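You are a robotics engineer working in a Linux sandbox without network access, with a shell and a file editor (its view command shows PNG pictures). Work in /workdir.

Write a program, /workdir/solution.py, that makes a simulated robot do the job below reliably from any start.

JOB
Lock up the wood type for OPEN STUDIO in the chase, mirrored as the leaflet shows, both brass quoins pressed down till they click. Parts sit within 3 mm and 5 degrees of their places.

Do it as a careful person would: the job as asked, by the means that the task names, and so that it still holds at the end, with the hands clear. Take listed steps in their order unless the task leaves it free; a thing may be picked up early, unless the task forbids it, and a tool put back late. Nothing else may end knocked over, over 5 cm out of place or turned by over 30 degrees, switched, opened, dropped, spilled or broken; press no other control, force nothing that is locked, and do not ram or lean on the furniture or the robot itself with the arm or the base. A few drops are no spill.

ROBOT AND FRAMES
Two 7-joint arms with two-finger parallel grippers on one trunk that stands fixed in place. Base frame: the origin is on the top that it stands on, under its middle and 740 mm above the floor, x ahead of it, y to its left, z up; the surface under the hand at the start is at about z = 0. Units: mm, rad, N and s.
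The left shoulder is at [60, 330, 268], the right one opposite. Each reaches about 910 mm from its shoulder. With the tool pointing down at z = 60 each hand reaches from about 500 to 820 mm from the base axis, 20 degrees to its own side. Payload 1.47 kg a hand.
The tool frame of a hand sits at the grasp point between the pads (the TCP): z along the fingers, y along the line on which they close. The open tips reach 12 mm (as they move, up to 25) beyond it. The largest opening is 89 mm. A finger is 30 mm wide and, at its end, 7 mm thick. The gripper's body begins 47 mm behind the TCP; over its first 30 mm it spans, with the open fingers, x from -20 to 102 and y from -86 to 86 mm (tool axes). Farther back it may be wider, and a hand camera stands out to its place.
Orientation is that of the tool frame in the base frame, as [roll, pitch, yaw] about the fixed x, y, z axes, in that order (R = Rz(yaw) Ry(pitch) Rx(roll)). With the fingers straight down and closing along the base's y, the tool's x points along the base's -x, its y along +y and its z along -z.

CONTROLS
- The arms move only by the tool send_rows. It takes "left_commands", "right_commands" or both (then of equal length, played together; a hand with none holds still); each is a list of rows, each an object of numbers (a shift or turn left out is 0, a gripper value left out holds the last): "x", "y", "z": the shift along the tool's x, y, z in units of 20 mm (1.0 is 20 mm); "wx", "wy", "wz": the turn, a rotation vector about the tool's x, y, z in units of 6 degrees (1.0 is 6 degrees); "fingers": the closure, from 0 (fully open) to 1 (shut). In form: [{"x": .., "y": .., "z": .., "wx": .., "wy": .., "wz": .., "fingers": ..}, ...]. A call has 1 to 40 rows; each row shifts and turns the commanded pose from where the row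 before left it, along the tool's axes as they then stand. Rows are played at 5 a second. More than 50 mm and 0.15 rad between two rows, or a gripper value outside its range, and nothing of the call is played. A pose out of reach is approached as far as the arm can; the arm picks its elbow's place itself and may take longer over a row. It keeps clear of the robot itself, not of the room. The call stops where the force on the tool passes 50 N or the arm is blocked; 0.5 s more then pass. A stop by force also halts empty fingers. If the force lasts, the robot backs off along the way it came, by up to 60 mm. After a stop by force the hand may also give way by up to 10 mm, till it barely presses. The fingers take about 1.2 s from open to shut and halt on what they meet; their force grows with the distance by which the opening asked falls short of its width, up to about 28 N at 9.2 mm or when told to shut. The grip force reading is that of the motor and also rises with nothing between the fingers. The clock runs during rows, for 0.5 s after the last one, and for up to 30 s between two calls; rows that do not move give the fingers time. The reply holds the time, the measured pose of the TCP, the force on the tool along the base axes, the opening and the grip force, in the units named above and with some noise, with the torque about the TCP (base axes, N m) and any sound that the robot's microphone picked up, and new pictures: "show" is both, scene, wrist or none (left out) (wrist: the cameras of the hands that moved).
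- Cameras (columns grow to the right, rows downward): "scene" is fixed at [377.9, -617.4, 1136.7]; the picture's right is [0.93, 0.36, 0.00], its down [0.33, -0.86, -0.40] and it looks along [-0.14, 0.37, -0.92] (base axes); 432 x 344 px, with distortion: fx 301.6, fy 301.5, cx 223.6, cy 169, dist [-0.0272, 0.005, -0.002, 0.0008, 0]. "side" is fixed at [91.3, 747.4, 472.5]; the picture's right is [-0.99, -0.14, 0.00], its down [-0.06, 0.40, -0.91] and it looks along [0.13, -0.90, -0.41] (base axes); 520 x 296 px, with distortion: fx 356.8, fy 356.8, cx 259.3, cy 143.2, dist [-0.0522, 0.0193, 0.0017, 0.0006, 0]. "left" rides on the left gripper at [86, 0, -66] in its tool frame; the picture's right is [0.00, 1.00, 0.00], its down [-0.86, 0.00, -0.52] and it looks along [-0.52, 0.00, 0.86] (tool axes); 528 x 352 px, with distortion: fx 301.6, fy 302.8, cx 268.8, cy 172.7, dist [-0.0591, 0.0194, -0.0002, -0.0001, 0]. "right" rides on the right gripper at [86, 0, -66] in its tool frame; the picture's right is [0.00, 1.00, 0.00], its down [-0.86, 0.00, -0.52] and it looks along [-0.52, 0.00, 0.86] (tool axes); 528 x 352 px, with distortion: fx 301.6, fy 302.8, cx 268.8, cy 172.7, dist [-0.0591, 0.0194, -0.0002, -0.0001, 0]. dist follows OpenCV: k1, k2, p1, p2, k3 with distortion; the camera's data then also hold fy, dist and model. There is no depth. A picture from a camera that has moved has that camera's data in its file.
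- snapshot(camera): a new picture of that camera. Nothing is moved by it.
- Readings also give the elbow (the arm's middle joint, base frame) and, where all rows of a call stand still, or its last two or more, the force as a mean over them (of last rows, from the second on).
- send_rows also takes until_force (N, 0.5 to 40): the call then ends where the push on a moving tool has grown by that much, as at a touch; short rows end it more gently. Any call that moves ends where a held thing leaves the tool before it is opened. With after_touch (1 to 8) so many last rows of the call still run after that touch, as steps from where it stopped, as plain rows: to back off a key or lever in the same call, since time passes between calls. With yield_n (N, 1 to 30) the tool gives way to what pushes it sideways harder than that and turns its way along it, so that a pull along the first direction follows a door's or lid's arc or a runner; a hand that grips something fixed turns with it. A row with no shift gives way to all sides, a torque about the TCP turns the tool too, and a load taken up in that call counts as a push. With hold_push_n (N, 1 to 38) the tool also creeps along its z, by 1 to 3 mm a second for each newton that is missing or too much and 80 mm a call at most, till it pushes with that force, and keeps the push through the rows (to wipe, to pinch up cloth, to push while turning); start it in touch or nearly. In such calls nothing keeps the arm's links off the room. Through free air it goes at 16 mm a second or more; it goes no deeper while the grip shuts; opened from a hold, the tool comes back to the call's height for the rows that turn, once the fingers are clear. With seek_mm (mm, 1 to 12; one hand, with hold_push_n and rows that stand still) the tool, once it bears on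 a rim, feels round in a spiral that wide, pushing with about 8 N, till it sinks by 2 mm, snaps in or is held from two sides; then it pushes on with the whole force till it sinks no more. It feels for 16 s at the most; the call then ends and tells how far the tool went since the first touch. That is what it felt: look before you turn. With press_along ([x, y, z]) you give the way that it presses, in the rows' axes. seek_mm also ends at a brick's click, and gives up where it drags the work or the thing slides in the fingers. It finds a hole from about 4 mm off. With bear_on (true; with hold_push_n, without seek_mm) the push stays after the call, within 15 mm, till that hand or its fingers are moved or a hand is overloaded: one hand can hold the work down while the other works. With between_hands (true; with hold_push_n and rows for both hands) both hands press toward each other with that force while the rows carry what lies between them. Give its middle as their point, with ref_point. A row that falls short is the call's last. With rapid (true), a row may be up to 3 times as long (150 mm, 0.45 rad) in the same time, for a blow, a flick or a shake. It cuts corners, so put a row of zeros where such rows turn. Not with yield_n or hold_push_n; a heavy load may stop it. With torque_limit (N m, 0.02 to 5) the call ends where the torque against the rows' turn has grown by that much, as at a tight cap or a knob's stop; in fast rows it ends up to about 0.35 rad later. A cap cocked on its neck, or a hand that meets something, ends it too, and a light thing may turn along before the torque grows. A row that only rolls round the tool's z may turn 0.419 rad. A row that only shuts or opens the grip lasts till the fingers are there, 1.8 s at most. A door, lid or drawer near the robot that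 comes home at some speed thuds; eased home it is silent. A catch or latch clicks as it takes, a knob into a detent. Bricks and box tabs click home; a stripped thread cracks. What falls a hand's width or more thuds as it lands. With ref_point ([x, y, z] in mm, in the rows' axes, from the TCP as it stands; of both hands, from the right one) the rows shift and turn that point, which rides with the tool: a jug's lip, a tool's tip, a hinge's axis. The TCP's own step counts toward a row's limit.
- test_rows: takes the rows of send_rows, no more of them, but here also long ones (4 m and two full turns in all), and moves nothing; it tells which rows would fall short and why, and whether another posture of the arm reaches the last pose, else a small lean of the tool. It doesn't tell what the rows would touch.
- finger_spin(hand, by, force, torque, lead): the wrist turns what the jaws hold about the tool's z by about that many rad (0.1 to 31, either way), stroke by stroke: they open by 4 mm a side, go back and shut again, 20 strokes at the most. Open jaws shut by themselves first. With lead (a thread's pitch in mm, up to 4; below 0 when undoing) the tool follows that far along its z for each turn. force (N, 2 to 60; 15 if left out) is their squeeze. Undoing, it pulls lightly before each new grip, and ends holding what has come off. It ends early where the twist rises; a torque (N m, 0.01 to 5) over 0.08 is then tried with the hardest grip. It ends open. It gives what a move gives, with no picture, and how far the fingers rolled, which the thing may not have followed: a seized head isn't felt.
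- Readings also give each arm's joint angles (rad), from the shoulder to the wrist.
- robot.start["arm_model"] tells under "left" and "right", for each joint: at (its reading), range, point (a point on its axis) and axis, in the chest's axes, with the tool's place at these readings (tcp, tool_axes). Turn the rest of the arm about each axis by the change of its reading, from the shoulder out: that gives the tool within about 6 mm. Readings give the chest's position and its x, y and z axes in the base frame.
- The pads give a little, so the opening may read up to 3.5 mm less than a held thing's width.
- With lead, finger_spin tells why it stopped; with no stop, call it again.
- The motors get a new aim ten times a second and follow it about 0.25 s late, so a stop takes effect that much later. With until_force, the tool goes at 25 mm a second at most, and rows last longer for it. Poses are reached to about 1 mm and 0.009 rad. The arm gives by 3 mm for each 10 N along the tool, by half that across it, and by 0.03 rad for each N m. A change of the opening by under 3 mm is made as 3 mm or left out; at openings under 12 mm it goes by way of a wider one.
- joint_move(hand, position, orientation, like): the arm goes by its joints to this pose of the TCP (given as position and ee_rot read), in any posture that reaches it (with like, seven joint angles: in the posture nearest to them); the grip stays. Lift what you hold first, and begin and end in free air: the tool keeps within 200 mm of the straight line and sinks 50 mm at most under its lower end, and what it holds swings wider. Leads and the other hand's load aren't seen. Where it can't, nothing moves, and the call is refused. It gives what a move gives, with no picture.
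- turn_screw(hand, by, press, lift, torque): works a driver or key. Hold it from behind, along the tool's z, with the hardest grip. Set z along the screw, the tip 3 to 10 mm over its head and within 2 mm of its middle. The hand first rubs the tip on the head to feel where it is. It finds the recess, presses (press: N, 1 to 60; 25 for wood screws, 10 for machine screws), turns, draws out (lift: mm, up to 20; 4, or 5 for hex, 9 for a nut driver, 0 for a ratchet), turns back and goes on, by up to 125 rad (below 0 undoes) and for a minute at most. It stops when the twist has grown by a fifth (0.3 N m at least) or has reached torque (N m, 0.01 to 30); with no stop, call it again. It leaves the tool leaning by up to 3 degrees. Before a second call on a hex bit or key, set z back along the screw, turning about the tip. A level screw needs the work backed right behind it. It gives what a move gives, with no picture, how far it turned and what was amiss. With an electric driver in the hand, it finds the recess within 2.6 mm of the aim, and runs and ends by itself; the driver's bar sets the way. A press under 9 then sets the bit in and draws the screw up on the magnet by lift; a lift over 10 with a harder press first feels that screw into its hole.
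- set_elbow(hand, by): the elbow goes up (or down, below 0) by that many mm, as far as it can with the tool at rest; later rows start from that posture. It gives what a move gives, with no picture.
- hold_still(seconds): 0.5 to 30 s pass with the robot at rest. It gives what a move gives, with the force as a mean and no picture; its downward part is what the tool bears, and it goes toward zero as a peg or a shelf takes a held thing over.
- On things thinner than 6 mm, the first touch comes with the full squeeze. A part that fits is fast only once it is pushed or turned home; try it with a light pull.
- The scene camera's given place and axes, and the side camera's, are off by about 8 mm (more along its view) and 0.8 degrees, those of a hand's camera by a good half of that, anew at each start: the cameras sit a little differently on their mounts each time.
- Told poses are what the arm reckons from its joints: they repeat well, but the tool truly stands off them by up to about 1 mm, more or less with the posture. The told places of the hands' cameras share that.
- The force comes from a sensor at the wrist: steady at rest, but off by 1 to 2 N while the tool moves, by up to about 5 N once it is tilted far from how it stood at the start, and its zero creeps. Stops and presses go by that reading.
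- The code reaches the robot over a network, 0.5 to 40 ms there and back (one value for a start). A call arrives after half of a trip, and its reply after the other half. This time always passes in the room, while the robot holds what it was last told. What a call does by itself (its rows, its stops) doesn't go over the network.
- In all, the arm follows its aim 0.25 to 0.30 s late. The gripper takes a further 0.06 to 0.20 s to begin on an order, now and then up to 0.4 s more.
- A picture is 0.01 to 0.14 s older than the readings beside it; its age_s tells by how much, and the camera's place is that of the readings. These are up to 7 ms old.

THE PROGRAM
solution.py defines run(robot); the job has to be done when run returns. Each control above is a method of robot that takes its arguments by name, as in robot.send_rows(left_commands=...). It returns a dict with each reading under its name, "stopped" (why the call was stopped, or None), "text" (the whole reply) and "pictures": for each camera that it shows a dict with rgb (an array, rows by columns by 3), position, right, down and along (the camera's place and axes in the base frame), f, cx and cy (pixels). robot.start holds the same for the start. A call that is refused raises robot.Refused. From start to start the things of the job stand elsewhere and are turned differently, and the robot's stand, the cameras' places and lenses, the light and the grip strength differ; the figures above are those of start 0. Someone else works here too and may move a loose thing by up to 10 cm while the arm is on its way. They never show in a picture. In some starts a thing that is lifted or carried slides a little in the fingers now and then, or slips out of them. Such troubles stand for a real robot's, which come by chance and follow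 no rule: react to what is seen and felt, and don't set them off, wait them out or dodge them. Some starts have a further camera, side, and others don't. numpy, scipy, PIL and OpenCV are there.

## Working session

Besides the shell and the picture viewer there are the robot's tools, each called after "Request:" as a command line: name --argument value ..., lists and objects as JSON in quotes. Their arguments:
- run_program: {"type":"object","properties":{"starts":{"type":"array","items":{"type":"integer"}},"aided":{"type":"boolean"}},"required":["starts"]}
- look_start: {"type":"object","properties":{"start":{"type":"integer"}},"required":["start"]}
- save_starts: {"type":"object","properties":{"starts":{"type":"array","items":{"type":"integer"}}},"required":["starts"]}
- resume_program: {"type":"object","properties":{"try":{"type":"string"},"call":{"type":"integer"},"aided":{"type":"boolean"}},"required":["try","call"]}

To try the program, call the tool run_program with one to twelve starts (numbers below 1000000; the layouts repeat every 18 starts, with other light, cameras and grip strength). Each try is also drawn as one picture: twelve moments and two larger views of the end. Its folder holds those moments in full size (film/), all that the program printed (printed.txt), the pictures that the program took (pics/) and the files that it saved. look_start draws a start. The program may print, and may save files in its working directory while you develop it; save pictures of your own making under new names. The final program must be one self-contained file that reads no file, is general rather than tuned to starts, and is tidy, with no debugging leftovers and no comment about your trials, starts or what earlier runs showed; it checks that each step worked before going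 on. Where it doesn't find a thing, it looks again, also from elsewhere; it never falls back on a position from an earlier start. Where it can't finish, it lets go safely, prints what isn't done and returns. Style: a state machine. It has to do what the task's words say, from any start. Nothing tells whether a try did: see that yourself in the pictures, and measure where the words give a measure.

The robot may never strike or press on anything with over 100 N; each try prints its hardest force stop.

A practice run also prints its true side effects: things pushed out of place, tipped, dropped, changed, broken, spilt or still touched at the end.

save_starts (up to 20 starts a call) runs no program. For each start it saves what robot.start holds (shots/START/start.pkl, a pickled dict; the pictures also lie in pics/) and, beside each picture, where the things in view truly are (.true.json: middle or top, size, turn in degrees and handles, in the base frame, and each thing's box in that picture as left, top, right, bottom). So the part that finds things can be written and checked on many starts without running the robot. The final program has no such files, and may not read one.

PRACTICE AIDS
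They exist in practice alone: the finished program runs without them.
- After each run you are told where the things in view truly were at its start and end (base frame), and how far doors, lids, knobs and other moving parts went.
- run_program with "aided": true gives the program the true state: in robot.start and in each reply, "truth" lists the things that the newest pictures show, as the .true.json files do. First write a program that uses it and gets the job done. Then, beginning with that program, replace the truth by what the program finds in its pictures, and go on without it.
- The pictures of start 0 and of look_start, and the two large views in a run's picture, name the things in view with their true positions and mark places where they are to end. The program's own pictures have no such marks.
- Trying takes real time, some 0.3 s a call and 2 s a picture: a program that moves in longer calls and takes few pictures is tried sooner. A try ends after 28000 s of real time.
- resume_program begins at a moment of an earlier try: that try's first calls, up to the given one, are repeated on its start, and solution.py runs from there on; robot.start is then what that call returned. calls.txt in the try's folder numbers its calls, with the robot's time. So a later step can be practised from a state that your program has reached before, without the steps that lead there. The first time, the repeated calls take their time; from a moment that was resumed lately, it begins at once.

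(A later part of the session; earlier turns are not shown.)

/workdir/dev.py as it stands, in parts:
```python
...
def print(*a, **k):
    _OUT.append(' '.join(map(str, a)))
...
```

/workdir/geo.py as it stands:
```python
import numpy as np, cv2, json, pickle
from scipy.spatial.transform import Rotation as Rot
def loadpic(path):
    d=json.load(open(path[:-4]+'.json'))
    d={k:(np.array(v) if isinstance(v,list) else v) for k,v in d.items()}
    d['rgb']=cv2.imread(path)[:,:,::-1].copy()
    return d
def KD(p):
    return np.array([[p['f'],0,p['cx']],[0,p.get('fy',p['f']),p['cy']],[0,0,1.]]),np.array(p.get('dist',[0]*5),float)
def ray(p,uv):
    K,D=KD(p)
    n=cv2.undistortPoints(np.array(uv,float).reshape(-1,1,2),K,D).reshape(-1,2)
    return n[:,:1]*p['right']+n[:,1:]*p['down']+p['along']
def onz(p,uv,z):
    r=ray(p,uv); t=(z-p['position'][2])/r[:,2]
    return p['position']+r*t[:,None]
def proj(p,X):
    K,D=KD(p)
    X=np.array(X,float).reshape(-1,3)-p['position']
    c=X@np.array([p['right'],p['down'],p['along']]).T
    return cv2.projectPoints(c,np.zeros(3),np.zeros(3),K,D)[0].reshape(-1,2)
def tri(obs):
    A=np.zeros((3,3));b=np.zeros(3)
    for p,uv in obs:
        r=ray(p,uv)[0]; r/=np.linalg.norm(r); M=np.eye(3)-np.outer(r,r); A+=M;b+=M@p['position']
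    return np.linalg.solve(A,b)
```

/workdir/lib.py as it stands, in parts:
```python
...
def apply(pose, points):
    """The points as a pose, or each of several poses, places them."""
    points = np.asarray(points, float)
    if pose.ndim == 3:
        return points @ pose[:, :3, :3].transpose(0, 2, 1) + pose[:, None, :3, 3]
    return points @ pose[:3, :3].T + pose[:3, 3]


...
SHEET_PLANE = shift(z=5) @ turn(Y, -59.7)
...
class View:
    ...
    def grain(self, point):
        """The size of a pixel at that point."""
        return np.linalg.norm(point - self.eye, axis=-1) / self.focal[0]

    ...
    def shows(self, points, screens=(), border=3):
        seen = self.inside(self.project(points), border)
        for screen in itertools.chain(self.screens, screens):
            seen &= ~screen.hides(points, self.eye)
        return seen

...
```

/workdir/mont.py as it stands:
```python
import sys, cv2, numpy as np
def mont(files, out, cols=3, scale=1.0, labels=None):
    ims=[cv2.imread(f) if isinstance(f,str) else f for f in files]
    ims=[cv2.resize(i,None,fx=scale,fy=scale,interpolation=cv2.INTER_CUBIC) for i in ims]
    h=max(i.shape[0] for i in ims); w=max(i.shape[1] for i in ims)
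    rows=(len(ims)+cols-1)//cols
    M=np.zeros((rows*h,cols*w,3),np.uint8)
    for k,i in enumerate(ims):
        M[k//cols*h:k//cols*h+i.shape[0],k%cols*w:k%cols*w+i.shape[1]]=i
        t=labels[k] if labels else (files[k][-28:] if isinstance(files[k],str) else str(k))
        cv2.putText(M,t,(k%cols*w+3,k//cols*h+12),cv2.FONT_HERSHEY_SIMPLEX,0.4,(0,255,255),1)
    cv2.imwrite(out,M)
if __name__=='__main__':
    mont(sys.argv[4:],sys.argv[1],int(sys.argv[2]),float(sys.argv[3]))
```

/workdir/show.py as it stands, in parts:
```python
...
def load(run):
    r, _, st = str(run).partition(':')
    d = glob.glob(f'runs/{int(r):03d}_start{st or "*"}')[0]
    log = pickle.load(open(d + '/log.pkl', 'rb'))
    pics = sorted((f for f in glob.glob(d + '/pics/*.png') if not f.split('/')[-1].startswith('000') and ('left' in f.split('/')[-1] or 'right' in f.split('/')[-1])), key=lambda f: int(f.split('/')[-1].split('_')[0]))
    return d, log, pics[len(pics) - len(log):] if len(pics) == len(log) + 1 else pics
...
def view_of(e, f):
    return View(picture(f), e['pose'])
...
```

Request:
run_program --starts '[44,45,46,47,48,49,50,51,52,53,54,55]'

```text
start 44: the program ran to its end; ended at 1049 s after 547 calls; force stops 0; side effects: none; picture: runs/023_start44/film.png
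truly, at the start (base frame, mm): star block middle [153.0, 50.0, 12.0], turned 137.0 degrees; letter o block middle [375.0, -348.0, 12.0], turned -107.0 degrees; letter p block middle [517.0, -2.0, 12.0], turned -143.0 degrees; letter e block middle [322.0, -546.0, 12.0], turned 43.0 degrees; letter n block middle [316.0, 156.0, 12.0], turned -133.0 degrees; star block middle [148.0, -431.0, 12.0], turned -76.0 degrees; letter s block middle [541.0, -298.0, 12.0], turned -68.0 degrees; letter t block middle [470.0, 249.0, 12.0], turned 121.0 degrees; letter u block middle [90.0, -507.0, 12.0], turned -149.0 degrees; letter d block middle [365.0, 245.0, 12.0], turned 18.0 degrees; letter i block middle [193.0, -306.0, 12.0], turned 139.0 degrees; letter o block middle [437.0, 324.0, 12.0], turned 18.0 degrees; thin reglet middle [409.0, 81.0, 6.0], turned 95.0 degrees; long spacing bar middle [511.0, -423.0, 9.0], turned -66.0 degrees; short spacing bar middle [154.0, -72.0, 9.0], turned 169.0 degrees; short quoin middle [341.0, -450.0, 8.0], turned 94.0 degrees
truly, at the end (base frame, mm): star block middle [419.0, -256.0, 32.0], turned 90.0 degrees; letter o block middle [419.0, -230.0, 32.0], turned -90.0 degrees; letter p block middle [419.0, -201.0, 32.0], turned -90.0 degrees; letter e block middle [419.0, -175.0, 32.0], turned -90.0 degrees; letter n block middle [419.0, -147.0, 32.0], turned -90.0 degrees; star block middle [419.0, -120.0, 32.0], turned 90.0 degrees; letter s block middle [357.0, -252.0, 32.0], turned -90.0 degrees; letter t block middle [357.0, -225.0, 32.0], turned -90.0 degrees; letter u block middle [357.0, -197.0, 32.0], turned -90.0 degrees; letter d block middle [357.0, -167.0, 32.0], turned -90.0 degrees; letter i block middle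 [357.0, -146.0, 32.0], turned 90.0 degrees; letter o block middle [357.0, -124.0, 32.0], turned -90.0 degrees; thin reglet middle [388.0, -188.0, 29.0], turned -90.0 degrees; long spacing bar middle [323.0, -188.0, 29.0], turned -90.0 degrees; short spacing bar middle [387.0, -100.0, 29.0], turned 180.0 degrees; short quoin middle [388.0, -82.0, 31.0], turned 90.0 degrees
PICK: the jaws did not close on the star
END calls 547 pics 77 clock 1049 wall 569 cpu 63 troubles 1

start 45: the program ran to its end; ended at 1057 s after 556 calls; force stops 0; side effects: none; picture: runs/023_start45/film.png
truly, at the start (base frame, mm): star block middle [277.0, 295.0, 12.0], turned -150.0 degrees; letter o block middle [180.0, -445.0, 12.0], turned 108.0 degrees; letter p block middle [163.0, 47.0, 12.0], turned 51.0 degrees; letter e block middle [379.0, -421.0, 12.0], turned 76.0 degrees; letter n block middle [140.0, 229.0, 12.0], turned 26.0 degrees; star block middle [162.0, -83.0, 12.0], turned 179.0 degrees; letter s block middle [378.0, -188.0, 12.0], turned 121.0 degrees; letter t block middle [293.0, 219.0, 12.0], turned 30.0 degrees; letter u block middle [230.0, -283.0, 12.0], turned -136.0 degrees; letter d block middle [538.0, 81.0, 12.0], turned 83.0 degrees; letter i block middle [277.0, -390.0, 12.0], turned 141.0 degrees; letter o block middle [161.0, 114.0, 12.0], turned -64.0 degrees; thin reglet middle [494.0, 179.0, 6.0], turned 174.0 degrees; long spacing bar middle [450.0, -283.0, 9.0], turned 37.0 degrees; short spacing bar middle [502.0, 324.0, 9.0], turned -169.0 degrees; short quoin middle [286.0, -487.0, 8.0], turned 4.0 degrees
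truly, at the end (base frame, mm): star block middle [419.0, 80.0, 32.0], turned -90.0 degrees; letter o block middle [357.0, 76.0, 32.0], turned -90.0 degrees; letter p block middle [419.0, -1.0, 32.0], turned -90.0 degrees; letter e block middle [419.0, 25.0, 32.0], turned -90.0 degrees; letter n block middle [419.0, 53.0, 32.0], turned 90.0 degrees; star block middle [419.0, -56.0, 32.0], turned -90.0 degrees; letter s block middle [357.0, -52.0, 32.0], turned 90.0 degrees; letter t block middle [357.0, -25.0, 32.0], turned -90.0 degrees; letter u block middle [357.0, 3.0, 32.0], turned -90.0 degrees; letter d block middle [357.0, 33.0, 32.0], turned -90.0 degrees; letter i block middle [357.0, 54.0, 32.0], turned -90.0 degrees; letter o block middle [419.0, -30.0, 32.0], turned -90.0 degrees; thin reglet middle [388.0, 12.0, 29.0], turned -90.0 degrees; long spacing bar middle [323.0, 13.0, 29.0], turned 90.0 degrees; short spacing bar middle [387.0, 100.0, 29.0], turned 180.0 degrees; short quoin middle [388.0, 118.0, 31.0], turned 90.0 degrees
PICK: the jaws did not close on the star
APPROACH: the right hand finds no way to [ 269. -492.  130.]
END calls 556 pics 86 clock 1057 wall 602 cpu 75 troubles 2

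start 46: the program ran to its end; ended at 953 s after 511 calls; force stops 0; side effects: none; picture: runs/023_start46/film.png
truly, at the start (base frame, mm): star block middle [158.0, 250.0, 12.0], turned -67.0 degrees; letter o block middle [194.0, -66.0, 12.0], turned -49.0 degrees; letter p block middle [238.0, 470.0, 12.0], turned -177.0 degrees; letter e block middle [454.0, -248.0, 12.0], turned -57.0 degrees; letter n block middle [300.0, 387.0, 12.0], turned 149.0 degrees; star block middle [433.0, -398.0, 12.0], turned 102.0 degrees; letter s block middle [559.0, -102.0, 12.0], turned -117.0 degrees; letter t block middle [313.0, 212.0, 12.0], turned 43.0 degrees; letter u block middle [115.0, -197.0, 12.0], turned -50.0 degrees; letter d block middle [151.0, 6.0, 12.0], turned 178.0 degrees; letter i block middle [552.0, 32.0, 12.0], turned 5.0 degrees; letter o block middle [157.0, 184.0, 12.0], turned 39.0 degrees; thin reglet middle [469.0, 283.0, 6.0], turned 122.0 degrees; long spacing bar middle [312.0, -158.0, 9.0], turned 180.0 degrees; short spacing bar middle [440.0, 464.0, 9.0], turned -156.0 degrees; short quoin middle [300.0, -319.0, 8.0], turned -98.0 degrees
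truly, at the end (base frame, mm): star block middle [419.0, -56.0, 32.0], turned -90.0 degrees; letter o block middle [419.0, -30.0, 32.0], turned -90.0 degrees; letter p block middle [419.0, -1.0, 32.0], turned -90.0 degrees; letter e block middle [419.0, 25.0, 32.0], turned -90.0 degrees; letter n block middle [419.0, 53.0, 32.0], turned 90.0 degrees; star block middle [419.0, 80.0, 32.0], turned 90.0 degrees; letter s block middle [357.0, -52.0, 32.0], turned -90.0 degrees; letter t block middle [357.0, -25.0, 32.0], turned -90.0 degrees; letter u block middle [357.0, 3.0, 32.0], turned -90.0 degrees; letter d block middle [357.0, 33.0, 32.0], turned -90.0 degrees; letter i block middle [357.0, 54.0, 32.0], turned -90.0 degrees; letter o block middle [357.0, 76.0, 32.0], turned 90.0 degrees; thin reglet middle [388.0, 12.0, 29.0], turned -90.0 degrees; long spacing bar middle [323.0, 12.0, 29.0], turned -90.0 degrees; short spacing bar middle [387.0, 100.0, 29.0], turned -180.0 degrees; short quoin middle [388.0, 118.0, 31.0], turned -90.0 degrees
END calls 511 pics 77 clock 952 wall 534 cpu 65 troubles 0

start 47: the program ran to its end; ended at 1021 s after 529 calls; force stops 0; side effects: none; picture: runs/023_start47/film.png
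truly, at the start (base frame, mm): star block middle [507.0, 182.0, 12.0], turned -86.0 degrees; letter o block middle [407.0, -616.0, 12.0], turned -163.0 degrees; letter p block middle [204.0, 44.0, 12.0], turned -178.0 degrees; letter e block middle [451.0, -364.0, 12.0], turned -154.0 degrees; letter n block middle [519.0, 22.0, 12.0], turned 131.0 degrees; star block middle [374.0, -442.0, 12.0], turned 144.0 degrees; letter s block middle [177.0, -99.0, 12.0], turned 43.0 degrees; letter t block middle [308.0, 25.0, 12.0], turned 50.0 degrees; letter u block middle [317.0, -517.0, 12.0], turned 23.0 degrees; letter d block middle [386.0, 47.0, 12.0], turned 134.0 degrees; letter i block middle [195.0, -628.0, 12.0], turned 130.0 degrees; letter o block middle [269.0, 99.0, 12.0], turned -33.0 degrees; thin reglet middle [208.0, 216.0, 6.0], turned 146.0 degrees; long spacing bar middle [113.0, -506.0, 9.0], turned 38.0 degrees; short spacing bar middle [368.0, 150.0, 9.0], turned -72.0 degrees; short quoin middle [401.0, -512.0, 8.0], turned -63.0 degrees
truly, at the end (base frame, mm): star block middle [419.0, -120.0, 32.0], turned -90.0 degrees; letter o block middle [419.0, -230.0, 32.0], turned -90.0 degrees; letter p block middle [419.0, -201.0, 32.0], turned -90.0 degrees; letter e block middle [419.0, -175.0, 32.0], turned -90.0 degrees; letter n block middle [419.0, -147.0, 32.0], turned 90.0 degrees; star block middle [419.0, -256.0, 32.0], turned 90.0 degrees; letter s block middle [357.0, -252.0, 32.0], turned 90.0 degrees; letter t block middle [357.0, -225.0, 32.0], turned -90.0 degrees; letter u block middle [357.0, -197.0, 32.0], turned -90.0 degrees; letter d block middle [357.0, -167.0, 32.0], turned -90.0 degrees; letter i block middle [357.0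, -146.0, 32.0], turned -90.0 degrees; letter o block middle [357.0, -124.0, 32.0], turned -90.0 degrees; thin reglet middle [388.0, -188.0, 29.0], turned -90.0 degrees; long spacing bar middle [323.0, -188.0, 29.0], turned 90.0 degrees; short spacing bar middle [387.0, -100.0, 29.0], turned -180.0 degrees; short quoin middle [388.0, -82.0, 31.0], turned -90.0 degrees
PICK: the right hand could not rise: stopped in row 6 (right hand): the held thing left the tool; the commanded pose is now the measured one
END calls 529 pics 78 clock 1021 wall 553 cpu 61 troubles 1

start 48: the program ran to its end; ended at 994 s after 540 calls; force stops 0; side effects: none; picture: runs/023_start48/film.png
truly, at the start (base frame, mm): star block middle [546.0, 454.0, 12.0], turned -102.0 degrees; letter o block middle [523.0, -133.0, 12.0], turned -145.0 degrees; letter p block middle [186.0, 229.0, 12.0], turned -153.0 degrees; letter e block middle [281.0, -46.0, 12.0], turned -127.0 degrees; letter n block middle [153.0, 402.0, 12.0], turned -35.0 degrees; star block middle [208.0, 139.0, 12.0], turned 168.0 degrees; letter s block middle [222.0, -194.0, 12.0], turned 84.0 degrees; letter t block middle [398.0, 404.0, 12.0], turned -15.0 degrees; letter u block middle [356.0, -356.0, 12.0], turned 83.0 degrees; letter d block middle [263.0, 345.0, 12.0], turned 82.0 degrees; letter i block middle [398.0, -176.0, 12.0], turned 54.0 degrees; letter o block middle [312.0, 539.0, 12.0], turned -10.0 degrees; thin reglet middle [515.0, 207.0, 6.0], turned -80.0 degrees; long spacing bar middle [500.0, -23.0, 9.0], turned -172.0 degrees; short spacing bar middle [483.0, 368.0, 9.0], turned 90.0 degrees; short quoin middle [194.0, -25.0, 8.0], turned 128.0 degrees
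truly, at the end (base frame, mm): star block middle [419.0, 180.0, 32.0], turned -90.0 degrees; letter o block middle [419.0, 70.0, 32.0], turned -90.0 degrees; letter p block middle [419.0, 99.0, 32.0], turned -90.0 degrees; letter e block middle [419.0, 125.0, 32.0], turned -90.0 degrees; letter n block middle [419.0, 153.0, 32.0], turned -90.0 degrees; star block middle [419.0, 44.0, 32.0], turned -90.0 degrees; letter s block middle [357.0, 48.0, 32.0], turned 90.0 degrees; letter t block middle [357.0, 75.0, 32.0], turned -90.0 degrees; letter u block middle [357.0, 103.0, 32.0], turned -90.0 degrees; letter d block middle [356.0, 133.0, 32.0], turned -90.0 degrees; letter i block middle [356.0, 154.0, 32.0], turned 90.0 degrees; letter o block middle [356.0, 176.0, 32.0], turned -90.0 degrees; thin reglet middle [388.0, 112.0, 29.0], turned 90.0 degrees; long spacing bar middle [323.0, 112.0, 29.0], turned -90.0 degrees; short spacing bar middle [387.0, 200.0, 29.0], turned 180.0 degrees; short quoin middle [388.0, 218.0, 31.0], turned -90.0 degrees
PICK: the jaws did not close on the O
APPROACH: the left hand finds no way to [122. 563. 128.]
END calls 540 pics 80 clock 994 wall 557 cpu 71 troubles 2

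start 49: the program ran to its end; ended at 1040 s after 537 calls; force stops 0; side effects: none; picture: runs/023_start49/film.png
truly, at the start (base frame, mm): star block middle [501.0, 123.0, 12.0], turned -180.0 degrees; letter o block middle [240.0, -309.0, 12.0], turned 117.0 degrees; letter p block middle [325.0, 371.0, 12.0], turned 158.0 degrees; letter e block middle [106.0, 95.0, 12.0], turned -89.0 degrees; letter n block middle [447.0, 376.0, 12.0], turned 120.0 degrees; star block middle [97.0, 3.0, 12.0], turned -157.0 degrees; letter s block middle [502.0, -166.0, 12.0], turned 144.0 degrees; letter t block middle [447.0, 313.0, 12.0], turned 69.0 degrees; letter u block middle [486.0, -18.0, 12.0], turned 50.0 degrees; letter d block middle [143.0, 505.0, 12.0], turned 172.0 degrees; letter i block middle [412.0, -220.0, 12.0], turned 128.0 degrees; letter o block middle [286.0, 508.0, 12.0], turned -68.0 degrees; thin reglet middle [462.0, 590.0, 6.0], turned -109.0 degrees; long spacing bar middle [377.0, -89.0, 9.0], turned -116.0 degrees; short spacing bar middle [486.0, 453.0, 9.0], turned -171.0 degrees; short quoin middle [133.0, -191.0, 8.0], turned -17.0 degrees
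truly, at the end (base frame, mm): star block middle [369.0, 44.0, 32.0], turned -90.0 degrees; letter o block middle [369.0, 70.0, 32.0], turned 90.0 degrees; letter p block middle [369.0, 99.0, 32.0], turned -90.0 degrees; letter e block middle [369.0, 125.0, 32.0], turned -90.0 degrees; letter n block middle [369.0, 153.0, 32.0], turned 90.0 degrees; star block middle [369.0, 180.0, 32.0], turned -90.0 degrees; letter s block middle [307.0, 48.0, 32.0], turned -90.0 degrees; letter t block middle [307.0, 75.0, 32.0], turned -90.0 degrees; letter u block middle [307.0, 103.0, 32.0], turned -90.0 degrees; letter d block middle [307.0, 133.0, 32.0], turned -90.0 degrees; letter i block middle [307.0, 154.0, 32.0], turned 90.0 degrees; letter o block middle [307.0, 176.0, 32.0], turned -90.0 degrees; thin reglet middle [338.0, 112.0, 29.0], turned 90.0 degrees; long spacing bar middle [273.0, 112.0, 29.0], turned -90.0 degrees; short spacing bar middle [337.0, 200.0, 29.0], turned 180.0 degrees; short quoin middle [338.0, 218.0, 31.0], turned -90.0 degrees
APPROACH: the left hand finds no way to [ 240. -309.  133.]
SET_ASIDE: the left hand stopped on its way: stopped in row 11 (left hand): the held thing left the tool; the commanded pose is now the measured one
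END calls 537 pics 79 clock 1040 wall 564 cpu 62 troubles 2

start 50: the program ran to its end; ended at 1044 s after 544 calls; force stops 0; side effects: none; picture: runs/023_start50/film.png
truly, at the start (base frame, mm): star block middle [242.0, 423.0, 12.0], turned 146.0 degrees; letter o block middle [197.0, -211.0, 12.0], turned 2.0 degrees; letter p block middle [202.0, 186.0, 12.0], turned 111.0 degrees; letter e block middle [106.0, -191.0, 12.0], turned -49.0 degrees; letter n block middle [181.0, 250.0, 12.0], turned 88.0 degrees; star block middle [400.0, -83.0, 12.0], turned 73.0 degrees; letter s block middle [518.0, -39.0, 12.0], turned -68.0 degrees; letter t block middle [157.0, 545.0, 12.0], turned 92.0 degrees; letter u block middle [531.0, -111.0, 12.0], turned 39.0 degrees; letter d block middle [405.0, 529.0, 12.0], turned 47.0 degrees; letter i block middle [258.0, -292.0, 12.0], turned -85.0 degrees; letter o block middle [381.0, 446.0, 12.0], turned 37.0 degrees; thin reglet middle [522.0, 293.0, 6.0], turned -103.0 degrees; long spacing bar middle [512.0, -220.0, 9.0], turned -149.0 degrees; short spacing bar middle [570.0, 444.0, 9.0], turned -49.0 degrees; short quoin middle [168.0, -101.0, 8.0], turned -45.0 degrees
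truly, at the end (base frame, mm): star block middle [419.0, 180.0, 32.0], turned 90.0 degrees; letter o block middle [357.0, 176.0, 32.0], turned 90.0 degrees; letter p block middle [419.0, 99.0, 32.0], turned -90.0 degrees; letter e block middle [419.0, 125.0, 32.0], turned -90.0 degrees; letter n block middle [419.0, 153.0, 32.0], turned 90.0 degrees; star block middle [419.0, 44.0, 32.0], turned 90.0 degrees; letter s block middle [357.0, 48.0, 32.0], turned -90.0 degrees; letter t block middle [357.0, 75.0, 32.0], turned -90.0 degrees; letter u block middle [357.0, 103.0, 32.0], turned -90.0 degrees; letter d block middle [357.0, 133.0, 32.0], turned -90.0 degrees; letter i block middle [357.0, 154.0, 32.0], turned -90.0 degrees; letter o block middle [419.0, 70.0, 32.0], turned -90.0 degrees; thin reglet middle [388.0, 112.0, 29.0], turned 90.0 degrees; long spacing bar middle [323.0, 112.0, 29.0], turned -90.0 degrees; short spacing bar middle [387.0, 200.0, 29.0], turned 180.0 degrees; short quoin middle [388.0, 218.0, 31.0], turned -90.0 degrees
APPROACH: the right hand stopped on its way: out of reach
APPROACH: the right hand finds no way to [185. 249. 132.]
END calls 544 pics 81 clock 1044 wall 558 cpu 64 troubles 2

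start 51: the program ran to its end; ended at 991 s after 529 calls; force stops 0; side effects: none; picture: runs/023_start51/film.png
truly, at the start (base frame, mm): star block middle [204.0, 66.0, 12.0], turned 37.0 degrees; letter o block middle [200.0, -257.0, 12.0], turned 136.0 degrees; letter p block middle [553.0, 83.0, 12.0], turned 147.0 degrees; letter e block middle [514.0, -211.0, 12.0], turned 134.0 degrees; letter n block middle [118.0, 127.0, 12.0], turned -62.0 degrees; star block middle [296.0, -464.0, 12.0], turned -157.0 degrees; letter s block middle [529.0, -107.0, 12.0], turned -155.0 degrees; letter t block middle [483.0, 391.0, 12.0], turned 153.0 degrees; letter u block middle [481.0, -300.0, 12.0], turned -106.0 degrees; letter d block middle [468.0, 317.0, 12.0], turned 165.0 degrees; letter i block middle [305.0, -162.0, 12.0], turned 147.0 degrees; letter o block middle [298.0, 254.0, 12.0], turned -64.0 degrees; thin reglet middle [549.0, 283.0, 6.0], turned -81.0 degrees; long spacing bar middle [180.0, -135.0, 9.0], turned -57.0 degrees; short spacing bar middle [214.0, 333.0, 9.0], turned -89.0 degrees; short quoin middle [266.0, -266.0, 8.0], turned 103.0 degrees
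truly, at the end (base frame, mm): star block middle [419.0, -56.0, 32.0], turned 90.0 degrees; letter o block middle [356.0, 76.0, 32.0], turned 90.0 degrees; letter p block middle [419.0, -1.0, 32.0], turned -90.0 degrees; letter e block middle [419.0, 25.0, 32.0], turned -90.0 degrees; letter n block middle [419.0, 53.0, 32.0], turned -90.0 degrees; star block middle [419.0, 80.0, 32.0], turned -90.0 degrees; letter s block middle [357.0, -52.0, 32.0], turned -90.0 degrees; letter t block middle [357.0, -25.0, 32.0], turned -90.0 degrees; letter u block middle [357.0, 3.0, 32.0], turned -90.0 degrees; letter d block middle [356.0, 33.0, 32.0], turned -90.0 degrees; letter i block middle [356.0, 54.0, 32.0], turned 90.0 degrees; letter o block middle [419.0, -30.0, 32.0], turned -90.0 degrees; thin reglet middle [388.0, 12.0, 29.0], turned 90.0 degrees; long spacing bar middle [323.0, 12.0, 29.0], turned -90.0 degrees; short spacing bar middle [387.0, 100.0, 29.0], turned 179.0 degrees; short quoin middle [388.0, 118.0, 31.0], turned 90.0 degrees
PICK: the jaws did not close on the P
PUSH_HOME: no room to push the O home
END calls 529 pics 80 clock 992 wall 538 cpu 70 troubles 2

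start 52: the program ran to its end; ended at 1071 s after 558 calls; force stops 0; side effects: none; picture: runs/023_start52/film.png
truly, at the start (base frame, mm): star block middle [528.0, 469.0, 12.0], turned 72.0 degrees; letter o block middle [115.0, -75.0, 12.0], turned -172.0 degrees; letter p block middle [240.0, 601.0, 12.0], turned 144.0 degrees; letter e block middle [548.0, -10.0, 12.0], turned -116.0 degrees; letter n block middle [326.0, 674.0, 12.0], turned -174.0 degrees; star block middle [190.0, 290.0, 12.0], turned 3.0 degrees; letter s block middle [539.0, 250.0, 12.0], turned 44.0 degrees; letter t block middle [247.0, 12.0, 12.0], turned -11.0 degrees; letter u block middle [298.0, -193.0, 12.0], turned -121.0 degrees; letter d block middle [362.0, 433.0, 12.0], turned 56.0 degrees; letter i block middle [409.0, -62.0, 12.0], turned -150.0 degrees; letter o block middle [190.0, 391.0, 12.0], turned -148.0 degrees; thin reglet middle [471.0, 629.0, 6.0], turned 131.0 degrees; long spacing bar middle [438.0, -161.0, 9.0], turned 35.0 degrees; short spacing bar middle [297.0, 516.0, 9.0], turned 87.0 degrees; short quoin middle [331.0, 11.0, 8.0], turned 63.0 degrees
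truly, at the end (base frame, mm): star block middle [419.0, 280.0, 32.0], turned 90.0 degrees; letter o block middle [419.0, 170.0, 32.0], turned -90.0 degrees; letter p block middle [419.0, 199.0, 32.0], turned -90.0 degrees; letter e block middle [419.0, 225.0, 32.0], turned -90.0 degrees; letter n block middle [419.0, 253.0, 32.0], turned 90.0 degrees; star block middle [419.0, 144.0, 32.0], turned -90.0 degrees; letter s block middle [357.0, 148.0, 32.0], turned 90.0 degrees; letter t block middle [357.0, 175.0, 32.0], turned -90.0 degrees; letter u block middle [357.0, 203.0, 32.0], turned -90.0 degrees; letter d block middle [357.0, 233.0, 32.0], turned -90.0 degrees; letter i block middle [357.0, 254.0, 32.0], turned -90.0 degrees; letter o block middle [357.0, 276.0, 32.0], turned 90.0 degrees; thin reglet middle [388.0, 212.0, 29.0], turned -90.0 degrees; long spacing bar middle [323.0, 213.0, 29.0], turned 90.0 degrees; short spacing bar middle [388.0, 300.0, 29.0], turned 0.0 degrees; short quoin middle [388.0, 318.0, 31.0], turned 90.0 degrees
SET_ASIDE: the left hand stopped on its way: stopped in row 11 (left hand): the held thing left the tool; the commanded pose is now the measured one
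END calls 558 pics 83 clock 1071 wall 590 cpu 77 troubles 1

start 53: the program ran to its end; ended at 1034 s after 546 calls; force stops 0; side effects: none; picture: runs/023_start53/film.png
truly, at the start (base frame, mm): star block middle [323.0, 135.0, 12.0], turned 158.0 degrees; letter o block middle [525.0, -290.0, 12.0], turned 2.0 degrees; letter p block middle [280.0, 236.0, 12.0], turned 179.0 degrees; letter e block middle [534.0, -221.0, 12.0], turned 157.0 degrees; letter n block middle [678.0, 150.0, 12.0], turned 48.0 degrees; star block middle [199.0, -356.0, 12.0], turned 98.0 degrees; letter s block middle [186.0, -265.0, 12.0], turned 106.0 degrees; letter t block middle [141.0, 175.0, 12.0], turned -53.0 degrees; letter u block middle [384.0, -337.0, 12.0], turned 4.0 degrees; letter d block middle [192.0, 8.0, 12.0], turned -118.0 degrees; letter i block middle [236.0, -431.0, 12.0], turned 113.0 degrees; letter o block middle [525.0, 254.0, 12.0], turned -124.0 degrees; thin reglet middle [438.0, 459.0, 6.0], turned -37.0 degrees; long spacing bar middle [435.0, -335.0, 9.0], turned -97.0 degrees; short spacing bar middle [492.0, 149.0, 9.0], turned 78.0 degrees; short quoin middle [259.0, -245.0, 8.0], turned 136.0 degrees
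truly, at the end (base frame, mm): star block middle [419.0, -156.0, 32.0], turned 90.0 degrees; letter o block middle [419.0, -130.0, 32.0], turned -90.0 degrees; letter p block middle [419.0, -101.0, 32.0], turned -90.0 degrees; letter e block middle [419.0, -75.0, 32.0], turned -90.0 degrees; letter n block middle [419.0, -47.0, 32.0], turned -90.0 degrees; star block middle [419.0, -20.0, 32.0], turned 90.0 degrees; letter s block middle [357.0, -152.0, 32.0], turned 90.0 degrees; letter t block middle [357.0, -125.0, 32.0], turned -90.0 degrees; letter u block middle [357.0, -97.0, 32.0], turned -90.0 degrees; letter d block middle [357.0, -67.0, 32.0], turned -90.0 degrees; letter i block middle [357.0, -46.0, 32.0], turned -90.0 degrees; letter o block middle [357.0, -24.0, 32.0], turned -90.0 degrees; thin reglet middle [388.0, -88.0, 29.0], turned 90.0 degrees; long spacing bar middle [323.0, -88.0, 29.0], turned -90.0 degrees; short spacing bar middle [387.0, 0.0, 29.0], turned 0.0 degrees; short quoin middle [388.0, 18.0, 31.0], turned -90.0 degrees
SET_IN: the right hand stopped on its way: stopped in row 1 (right hand): the held thing left the tool; the commanded pose is now the measured one
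APPROACH: the left hand finds no way to [ 191. -264.  132.]
APPROACH: the right hand finds no way to [137. 180. 131.]
END calls 546 pics 81 clock 1034 wall 558 cpu 68 troubles 3

start 54: the program ran to its end; ended at 1083 s after 566 calls; force stops 0; side effects: none; picture: runs/023_start54/film.png
truly, at the start (base frame, mm): star block middle [388.0, 36.0, 12.0], turned -61.0 degrees; letter o block middle [114.0, -471.0, 12.0], turned -114.0 degrees; letter p block middle [94.0, 73.0, 12.0], turned 96.0 degrees; letter e block middle [203.0, -475.0, 12.0], turned 10.0 degrees; letter n block middle [349.0, 113.0, 12.0], turned 5.0 degrees; star block middle [588.0, -457.0, 12.0], turned -83.0 degrees; letter s block middle [215.0, -227.0, 12.0], turned 127.0 degrees; letter t block middle [156.0, -57.0, 12.0], turned -99.0 degrees; letter u block middle [173.0, -648.0, 12.0], turned -59.0 degrees; letter d block middle [314.0, 38.0, 12.0], turned -50.0 degrees; letter i block middle [449.0, -446.0, 12.0], turned -60.0 degrees; letter o block middle [483.0, 210.0, 12.0], turned 146.0 degrees; thin reglet middle [178.0, 248.0, 6.0], turned -13.0 degrees; long spacing bar middle [279.0, -486.0, 9.0], turned -82.0 degrees; short spacing bar middle [486.0, 70.0, 9.0], turned 94.0 degrees; short quoin middle [379.0, -603.0, 8.0], turned -53.0 degrees
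truly, at the end (base frame, mm): star block middle [419.0, -256.0, 32.0], turned -90.0 degrees; letter o block middle [419.0, -230.0, 32.0], turned -90.0 degrees; letter p block middle [419.0, -201.0, 32.0], turned -90.0 degrees; letter e block middle [419.0, -175.0, 32.0], turned -90.0 degrees; letter n block middle [419.0, -147.0, 32.0], turned -90.0 degrees; star block middle [419.0, -120.0, 32.0], turned -90.0 degrees; letter s block middle [357.0, -252.0, 32.0], turned 90.0 degrees; letter t block middle [357.0, -225.0, 32.0], turned -90.0 degrees; letter u block middle [357.0, -197.0, 32.0], turned -90.0 degrees; letter d block middle [357.0, -167.0, 32.0], turned -90.0 degrees; letter i block middle [357.0, -146.0, 32.0], turned 90.0 degrees; letter o block middle [357.0, -124.0, 32.0], turned 90.0 degrees; thin reglet middle [388.0, -188.0, 29.0], turned 90.0 degrees; long spacing bar middle [323.0, -188.0, 29.0], turned -90.0 degrees; short spacing bar middle [387.0, -100.0, 29.0], turned 0.0 degrees; short quoin middle [388.0, -82.0, 31.0], turned -90.0 degrees
APPROACH: the right hand finds no way to [220. 238. 129.]
END calls 566 pics 83 clock 1083 wall 583 cpu 74 troubles 1

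start 55: the program ran to its end; ended at 961 s after 498 calls; force stops 0; side effects: none; picture: runs/023_start55/film.png
truly, at the start (base frame, mm): star block middle [537.0, -133.0, 12.0], turned -48.0 degrees; letter o block middle [518.0, -318.0, 12.0], turned 98.0 degrees; letter p block middle [496.0, 323.0, 12.0], turned 177.0 degrees; letter e block middle [153.0, -497.0, 12.0], turned -65.0 degrees; letter n block middle [360.0, 313.0, 12.0], turned -71.0 degrees; star block middle [372.0, -474.0, 12.0], turned 109.0 degrees; letter s block middle [237.0, -309.0, 12.0], turned -13.0 degrees; letter t block middle [168.0, -10.0, 12.0], turned -71.0 degrees; letter u block middle [367.0, -285.0, 12.0], turned 149.0 degrees; letter d block middle [252.0, 282.0, 12.0], turned -53.0 degrees; letter i block middle [506.0, -233.0, 12.0], turned -49.0 degrees; letter o block middle [395.0, 378.0, 12.0], turned 65.0 degrees; thin reglet middle [247.0, 412.0, 6.0], turned -174.0 degrees; long spacing bar middle [440.0, -340.0, 9.0], turned -88.0 degrees; short spacing bar middle [494.0, 158.0, 9.0], turned -120.0 degrees; short quoin middle [224.0, -241.0, 8.0], turned -129.0 degrees
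truly, at the end (base frame, mm): star block middle [419.0, -156.0, 32.0], turned -90.0 degrees; letter o block middle [419.0, -130.0, 32.0], turned 90.0 degrees; letter p block middle [419.0, -101.0, 32.0], turned -90.0 degrees; letter e block middle [419.0, -75.0, 32.0], turned -90.0 degrees; letter n block middle [419.0, -47.0, 32.0], turned -90.0 degrees; star block middle [419.0, -20.0, 32.0], turned 90.0 degrees; letter s block middle [357.0, -152.0, 32.0], turned 90.0 degrees; letter t block middle [357.0, -125.0, 32.0], turned -90.0 degrees; letter u block middle [357.0, -97.0, 32.0], turned -90.0 degrees; letter d block middle [357.0, -67.0, 32.0], turned -90.0 degrees; letter i block middle [357.0, -46.0, 32.0], turned -90.0 degrees; letter o block middle [357.0, -24.0, 32.0], turned 90.0 degrees; thin reglet middle [388.0, -88.0, 29.0], turned -90.0 degrees; long spacing bar middle [323.0, -88.0, 29.0], turned -90.0 degrees; short spacing bar middle [388.0, 0.0, 29.0], turned 180.0 degrees; short quoin middle [388.0, 18.0, 31.0], turned -90.0 degrees
END calls 498 pics 74 clock 961 wall 512 cpu 58 troubles 0
```

```bash
cd /workdir && for d in runs/022* runs/023*; do echo $d $(grep -c snap $d/out.txt) $(grep -c 'not done' $d/out.txt) $(grep -c thud $d/out.txt); done; for s in 44 45 48 51; do echo == $s; grep -B8 -A10 'did not close' runs/023_start$s/out.txt | cut -c1-230; done
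```

```text
runs/022_start42 2 0 0
runs/023_start44 2 0 0
runs/023_start45 2 0 0
runs/023_start46 2 0 0
runs/023_start47 2 0 0
runs/023_start48 2 0 0
runs/023_start49 2 0 0
runs/023_start50 2 0 0
runs/023_start51 2 0 0
runs/023_start52 2 0 0
runs/023_start53 2 0 0
runs/023_start54 2 0 0
runs/023_start55 2 0 0
== 44
  chase [ 370.2 -170.2   20. ] -0.09 leaflet [ 608.9 -179.6] 0.4
  mount [-3.4  3.   3. ] [-0.4  0.1  0.1] offset [0. 0. 0.]
  mount [-1.8 -3.2  7.1] [0.1 0.1 0.1] offset [ 0.4 -0.4  0. ]
  loose S(542,-299):0.87 P(518,-1):0.89 reglet(409,82):0.86 T(470,249):0.91 O(437,325):0.90 long bar(511,-423):0.87 O(375,-348):0.89 star(152,51):0.91 N(316,157):0.83 I(194,-307):0.89 E(321,-547):0.81 short quoin(341,-450):0.90 U(
  cpu 6.3
#22 t=41 APPROACH star [right]
  star at [153.1  50.4  11.5] up [-0. -0.  1.] score 0.93 right w50.0 o66.0 lean 0 rest False q [ 53.  -6.  25. 140.   4.  45. -62.] -> PICK
#24 t=49 PICK star [right]
PICK: the jaws did not close on the star
#28 t=57 RECOVER star [right]
#31 t=60 APPROACH star [right]
  star at [153.1  50.4  11.5] up [-0. -0.  1.] score 0.93 right w50.0 o66.0 lean 0 rest False q [ 52.  -6.  26. 140.   4.  45. -62.] -> CHOOSE
#35 t=62 APPROACH star [right]
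  star at [125.1 119.3  11.5] up [-0. -0.  1.] score 0.92 right w50.0 o66.0 lean 0 rest False q [ 54.   6.  29. 127.  -4.  47. -55.] -> PICK
#37 t=64 PICK star [right]
#41 t=73 SET_IN star [right]
  in hand star moved [-0.  -0.2 -0.9] turned [0.3 0.7 0.1] score 0.84 w 50.0
    #46 send_rows right t=82.3 at [406.1, -245.8, 50.9] F [-0.2, 0.8, 0.2] w 50.0 stopped in row 12 (right hand): TOUCH  
#48 t=84 PUSH_HOME star [right]
== 45
  chase [370.2  30.   20. ] 0.03 leaflet [597.  43.] 0.2
  mount [ 0.7  1.7 -0.3] [-0.7 -0.1 -0.1] offset [ 0.6 -1.8  0. ]
  mount [1.6 4.5 7.5] [-0.1 -0.1 -0.1] offset [0. 0. 0.]
  loose D(538,82):0.79 reglet(495,180):0.84 short bar(504,325):0.89 long bar(450,-282):0.87 P(163,48):0.85 O(161,114):0.77 long quoin(378,235):0.86 S(378,-189):0.84 star(161,-83):0.85 T(294,220):0.89 U(228,-281):0.87 star(279,297)
  cpu 6.2
#23 t=45 APPROACH star [left]
  star at [162.6 -83.   11.5] up [0. 0. 1.] score 0.90 left w50.0 o66.0 lean 0 rest False q [ 13.  -7. -88. 134. -10.  47. -67.] -> PICK
#25 t=54 PICK star [left]
PICK: the jaws did not close on the star
#29 t=62 RECOVER star [left]
#32 t=66 APPROACH star [left]
  star at [162.6 -83.   11.5] up [0. 0. 1.] score 0.90 left w50.0 o66.0 lean 0 rest False q [ 13.  -4. -88. 134.  -6.  46. -69.] -> CHOOSE
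#36 t=68 APPROACH star [left]
  star at [ 93.4 -18.7  11.5] up [ 0. -0.  1.] score 0.81 left w50.0 o66.0 lean 22 rest True q [-11. -15. -59. 142. -37.  63. -41.] -> PICK
#38 t=70 PICK star [left]
#42 t=78 SET_ASIDE star [left]
  in hand star moved [-0.  -0.1 -0.4] turned [-0.1 -0.1  0.1] score 0.89 w 50.0
    #46 send_rows left t=85.8 at [297.1, -191.5, 31.1] F [0.1, 0.4, 1.0] w 50.0 stopped in row 14 (left hand): TOUCH  
    #47 send_rows left t=87.3 at [297.1, -191.7, 31.1] F [-0.2, 0.4, 0.8] w 50.0 stopped in row 5 (left hand): TOUCH  
== 48
    #336 send_rows right t=630.0 at [338.3, 167.3, 53.4] F [0.1, 2.0, -1.2] w 50.0 stopped in row 15 (right hand): TOUCH  
#338 t=632 PUSH_HOME I [right]
    #344 send_rows right t=641.6 at [372.9, 166.9, 52.8] F [-0.6, 0.0, -0.4] w 88.7 stopped in row 18 (right hand): TOUCH  
  forme U(0.0,0.0,0.3|0.87) D(0.0,0.0,0.0|0.89) I(-0.3,-0.0,0.0|0.81) off [ 0.3 -0.4  0. ]
#346 t=645 APPROACH O [right]
    #349 joint_move right t=652.9 at [207.7, -701.2, 199.4] F [0.0, 0.1, -0.5] w 88.7   [-67. -11.  -2. 134.  -0.  58. -16.]
  O at [312.1 539.4  11.5] up [0. 0. 1.] score 0.90 left w50.0 o66.0 lean 0 rest False q [ 61. -21. -21. 154. -10.  46.  58.] -> PICK
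#351 t=655 PICK O [left]
PICK: the jaws did not close on the O
#355 t=664 RECOVER O [left]
#358 t=667 APPROACH O [left]
  O at [312.1 539.4  11.5] up [0. 0. 1.] score 0.90 left w50.0 o66.0 lean 0 rest False q [ 60. -21. -21. 154. -10.  46.  58.] -> CHOOSE
#362 t=669 APPROACH O [left]
  O at [261.6 458.3  11.5] up [0. 0. 1.] score 0.90 left w50.0 o66.0 lean 0 rest False q [ 51. -45. -20. 169. -17.  55.  59.] -> PICK
#364 t=671 PICK O [left]
#368 t=678 SET_IN O [left]
  in hand O moved [0.4 0.1 0.6] turned [-0.  -0.8 -0. ] score 0.78 w 50.0
    #373 send_rows left t=689.0 at [339.1, 180.7, 52.7] F [0.1, 0.4, -1.0] w 50.0 stopped in row 13 (left hand): TOUCH  
#375 t=691 PUSH_HOME O [left]
== 51
    #56 send_rows left t=102.6 at [405.9, -26.7, 51.6] F [0.0, 1.4, -0.2] w 49.9 stopped in row 14 (left hand): TOUCH  
#58 t=104 PUSH_HOME O [left]
    #64 send_rows left t=113.8 at [434.4, -28.7, 43.9] F [-1.4, -0.1, -0.2] w 88.7 stopped in row 17 (left hand): TOUCH  
  forme star(-0.3,-0.0,1.0|0.90) O(-0.8,-0.0,0.6|0.85) off [-0.1  1.2  0. ]
#67 t=118 APPROACH P [left]
    #70 joint_move left t=124.9 at [210.1, 700.3, 199.6] F [-0.3, 0.2, -0.2] w 88.7   [-68. -11.   0. 134.  -0.  58. 120.]
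  P at [553.2  82.8  11.5] up [-0.  0.  1.] score 0.90 right w50.0 o66.0 lean 0 rest False q [ 23.  42.  24.  77. -17.  65. -98.] -> PICK
#73 t=135 PICK P [right]
PICK: the jaws did not close on the P
#77 t=143 RECOVER P [right]
#80 t=146 APPROACH P [right]
  P at [553.2  82.8  11.5] up [-0.  0.  1.] score 0.90 right w50.0 o66.0 lean 0 rest False q [ 23.  42.  24.  76. -17.  65. -97.] -> CHOOSE
#84 t=148 APPROACH P [right]
  P at [521.4 167.2  11.5] up [ 0. -0.  1.] score 0.87 left w50.0 o66.0 lean 0 rest False q [  3.  13. -23. 119.   6.  49.   8.] -> PICK
#88 t=160 PICK P [left]
#92 t=168 SET_IN P [left]
  in hand P moved [-0.1 -0.1  0.7] turned [ 0.3 -1.  -0.3] score 0.77 w 49.9
    #97 send_rows left t=179.1 at [405.9, 3.5, 52.1] F [0.0, 1.3, -0.3] w 49.9 stopped in row 13 (left hand): TOUCH  
#99 t=182 PUSH_HOME P [left]
```

View /workdir/runs/023_start55/film.png

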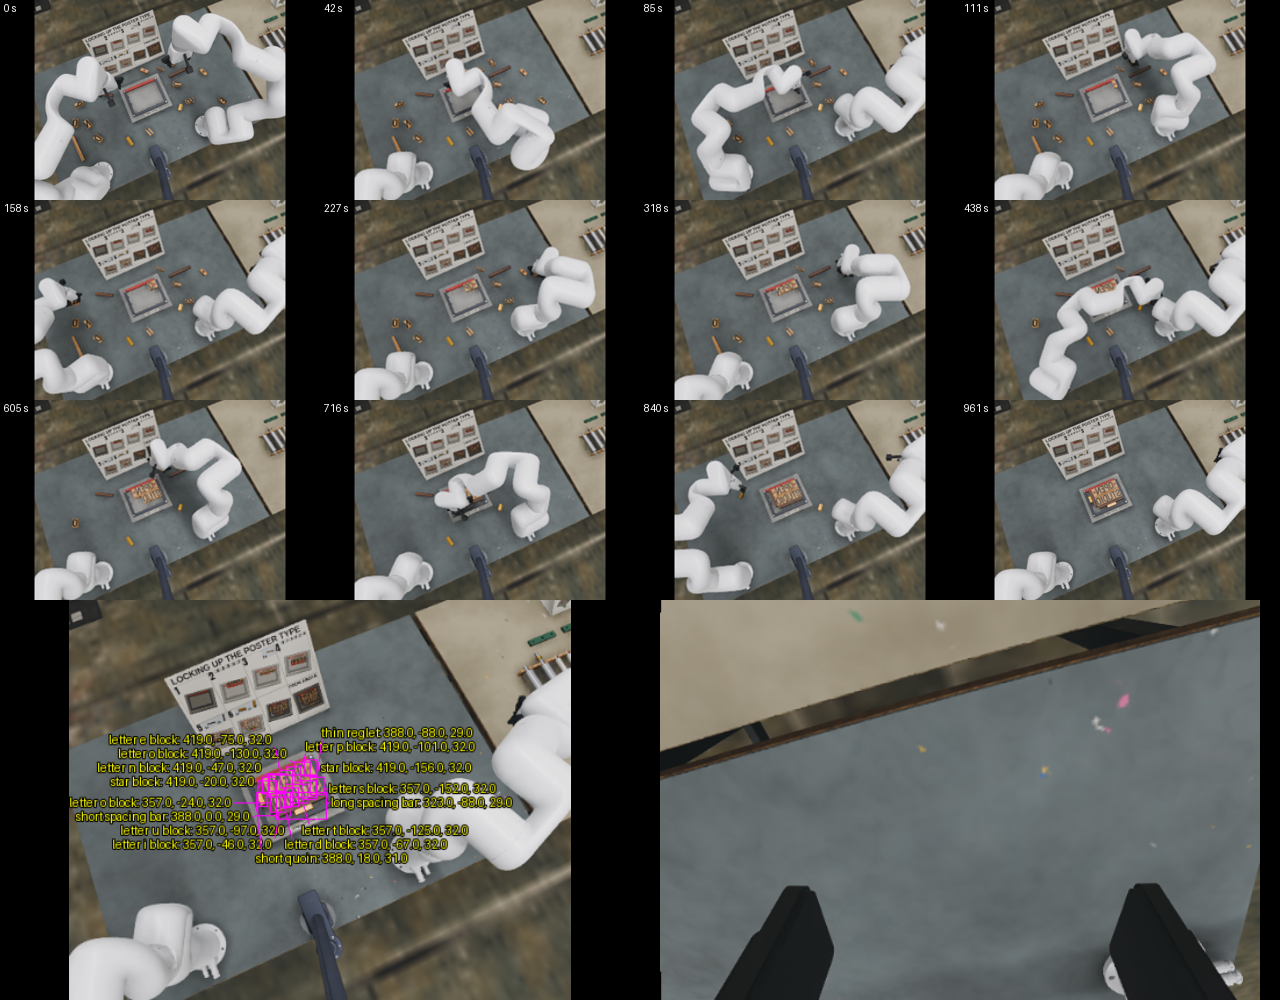

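```bash
cd /workdir && ls -t v | head -50; ls runs/023_start55/pics | tail -8; cat show.py
```

```text
dryA.txt
dryB.txt
a.txt
b.txt
show.png
t.png
s2.png
r2.txt
r1.txt
b.png
a.png
crop.png
d1.txt
o3.txt
show2.png
d2.txt
lay17.pkl
lay8.pkl
lay16.pkl
lay7.pkl
lay15.pkl
lay6.pkl
lay5.pkl
lay14.pkl
lay4.pkl
lay13.pkl
lay3.pkl
lay12.pkl
lay2.pkl
lay11.pkl
lay1.pkl
lay10.pkl
lay0.pkl
lay9.pkl
c.png
518_right.json
518_right.png
524_right.json
524_right.png
530_right.json
530_right.png
549_right.json
549_right.png
"""show.py run idx... : overlays; idx = index in log (negative ok) or '#n' call number"""
import sys, glob, pickle, json, numpy as np, cv2
from lib import *
from geo import loadpic
from mont import mont
def load(run):
    r, _, st = str(run).partition(':')
    d = glob.glob(f'runs/{int(r):03d}_start{st or "*"}')[0]
    log = pickle.load(open(d + '/log.pkl', 'rb'))
    pics = sorted((f for f in glob.glob(d + '/pics/*.png') if not f.split('/')[-1].startswith('000') and ('left' in f.split('/')[-1] or 'right' in f.split('/')[-1])), key=lambda f: int(f.split('/')[-1].split('_')[0]))
    return d, log, pics[len(pics) - len(log):] if len(pics) == len(log) + 1 else pics
KN = {k.name: k for k in KINDS}
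def picture(f):
    j = json.load(open(f[:-4] + '.json')); j['rgb'] = cv2.imread(f)[..., ::-1].copy(); return j
def view_of(e, f):
    return View(picture(f), e['pose'])
def draw(img, v, kind, pose, col, s):
    e, o = v.visible_edges(kind.edges.placed(pose).only(kind.unhidden(pose, v.eye)))
    for p in v.project(e.point): cv2.circle(img, tuple(np.int32((p + .5) * s - .5)), 1, col, -1)
def overlay(e, f, after=None, s=2, plain=False):
    v = view_of(e, f); img = cv2.resize(picture(f)['rgb'], None, fx=s, fy=s, interpolation=cv2.INTER_CUBIC)
    if plain: return img
    a = after or e
    for n, p, sc, g in a['loose']: draw(img, v, KN[n], p, (0, 255, 0), s)
    for sl, x in zip(forme(), a['slots']):
        if x: draw(img, v, sl.kind, x[0], (0, 255, 255), s)
    if a['load']: draw(img, v, KN[a['load'][0]], e['tool'] @ a['load'][1], (255, 0, 255), s)
    return img
if __name__ == '__main__':
    d, log, pics = load(sys.argv[1]); args = sys.argv[2:]; plain = 'plain' in args; args = [a for a in args if a != 'plain']
    if not args:
        print(len(log), len(pics)); print(' '.join(f"{i}:#{e['n']}" for i, e in enumerate(log))); sys.exit()
    ims, labels = [], []
    for a in args:
        i = next(k for k, e in enumerate(log) if e['n'] >= int(a[1:])) if a[0] == 'n' else int(a)
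        f = log[i].get('file') or pics[i]
        ims.append(np.ascontiguousarray(overlay(log[i], f, log[i].get('after'), plain=plain)[..., ::-1])); labels.append(f"{i} #{log[i]['n']} {f.split('/')[-1]}")
    mont(ims, 'v/show.png', 2 if len(ims) > 1 else 1, 1 if len(ims) < 3 else 0.75, labels)
```

```bash
cd /workdir && python3 show.py 23:55; cat > t35.py <<'E'
# fuse all pictures of a run into a rectified leaflet
import sys, numpy as np, cv2
from show import *
best=[]
for run in sys.argv[1:]:
    d,log,pics=load(run)
    for e,f in zip(log,pics):
        if e['leaflet'] is None: continue
        v=view_of(e,f)
        S=e['leaflet']@SHEET_PLANE
        g=np.stack(np.meshgrid(np.arange(210,-210,-0.3),np.arange(297,0,-0.3)),-1)[...,::-1]
        c=apply(S,np.c_[g[::40,::40].reshape(-1,2),np.zeros(g[::40,::40].size//2)])
        best.append(((v.shows(c)/v.grain(c)**2).mean(),run,f,e))
best.sort(key=lambda b:-b[0])
for b in best[:6]: print(b[:3])
E
python3 t35.py 23:44 23:45 23:46 23:47 23:48 23:49 23:50 23:51 23:52 23:53 23:54 23:55
```

```text
74 74
0:#6 1:#8 2:#10 3:#12 4:#17 5:#19 6:#21 7:#24 8:#26 9:#32 10:#48 11:#52 12:#58 13:#71 14:#75 15:#81 16:#95 17:#100 18:#102 19:#108 20:#114 21:#120 22:#133 23:#137 24:#143 25:#157 26:#161 27:#167 28:#180 29:#182 30:#187 31:#189 32:#191 33:#197 34:#199 35:#209 36:#225 37:#227 38:#233 39:#246 40:#248 41:#254 42:#267 43:#269 44:#275 45:#288 46:#294 47:#300 48:#313 49:#315 50:#321 51:#334 52:#339 53:#345 54:#358 55:#362 56:#368 57:#380 58:#389 59:#391 60:#397 61:#408 62:#418 63:#420 64:#424 65:#431 66:#437 67:#443 68:#453 69:#458 70:#465 71:#471 72:#477 73:#495
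(np.float64(0.527712542210559), '23:49', 'runs/023_start49/pics/038_left.png')
(np.float64(0.45246315770347584), '23:51', 'runs/023_start51/pics/105_right.png')
(np.float64(0.444538763215122), '23:51', 'runs/023_start51/pics/093_right.png')
(np.float64(0.4265957585837014), '23:45', 'runs/023_start45/pics/380_left.png')
(np.float64(0.4135888163775548), '23:53', 'runs/023_start53/pics/134_right.png')
(np.float64(0.3950586361555552), '23:47', 'runs/023_start47/pics/209_left.png')
```

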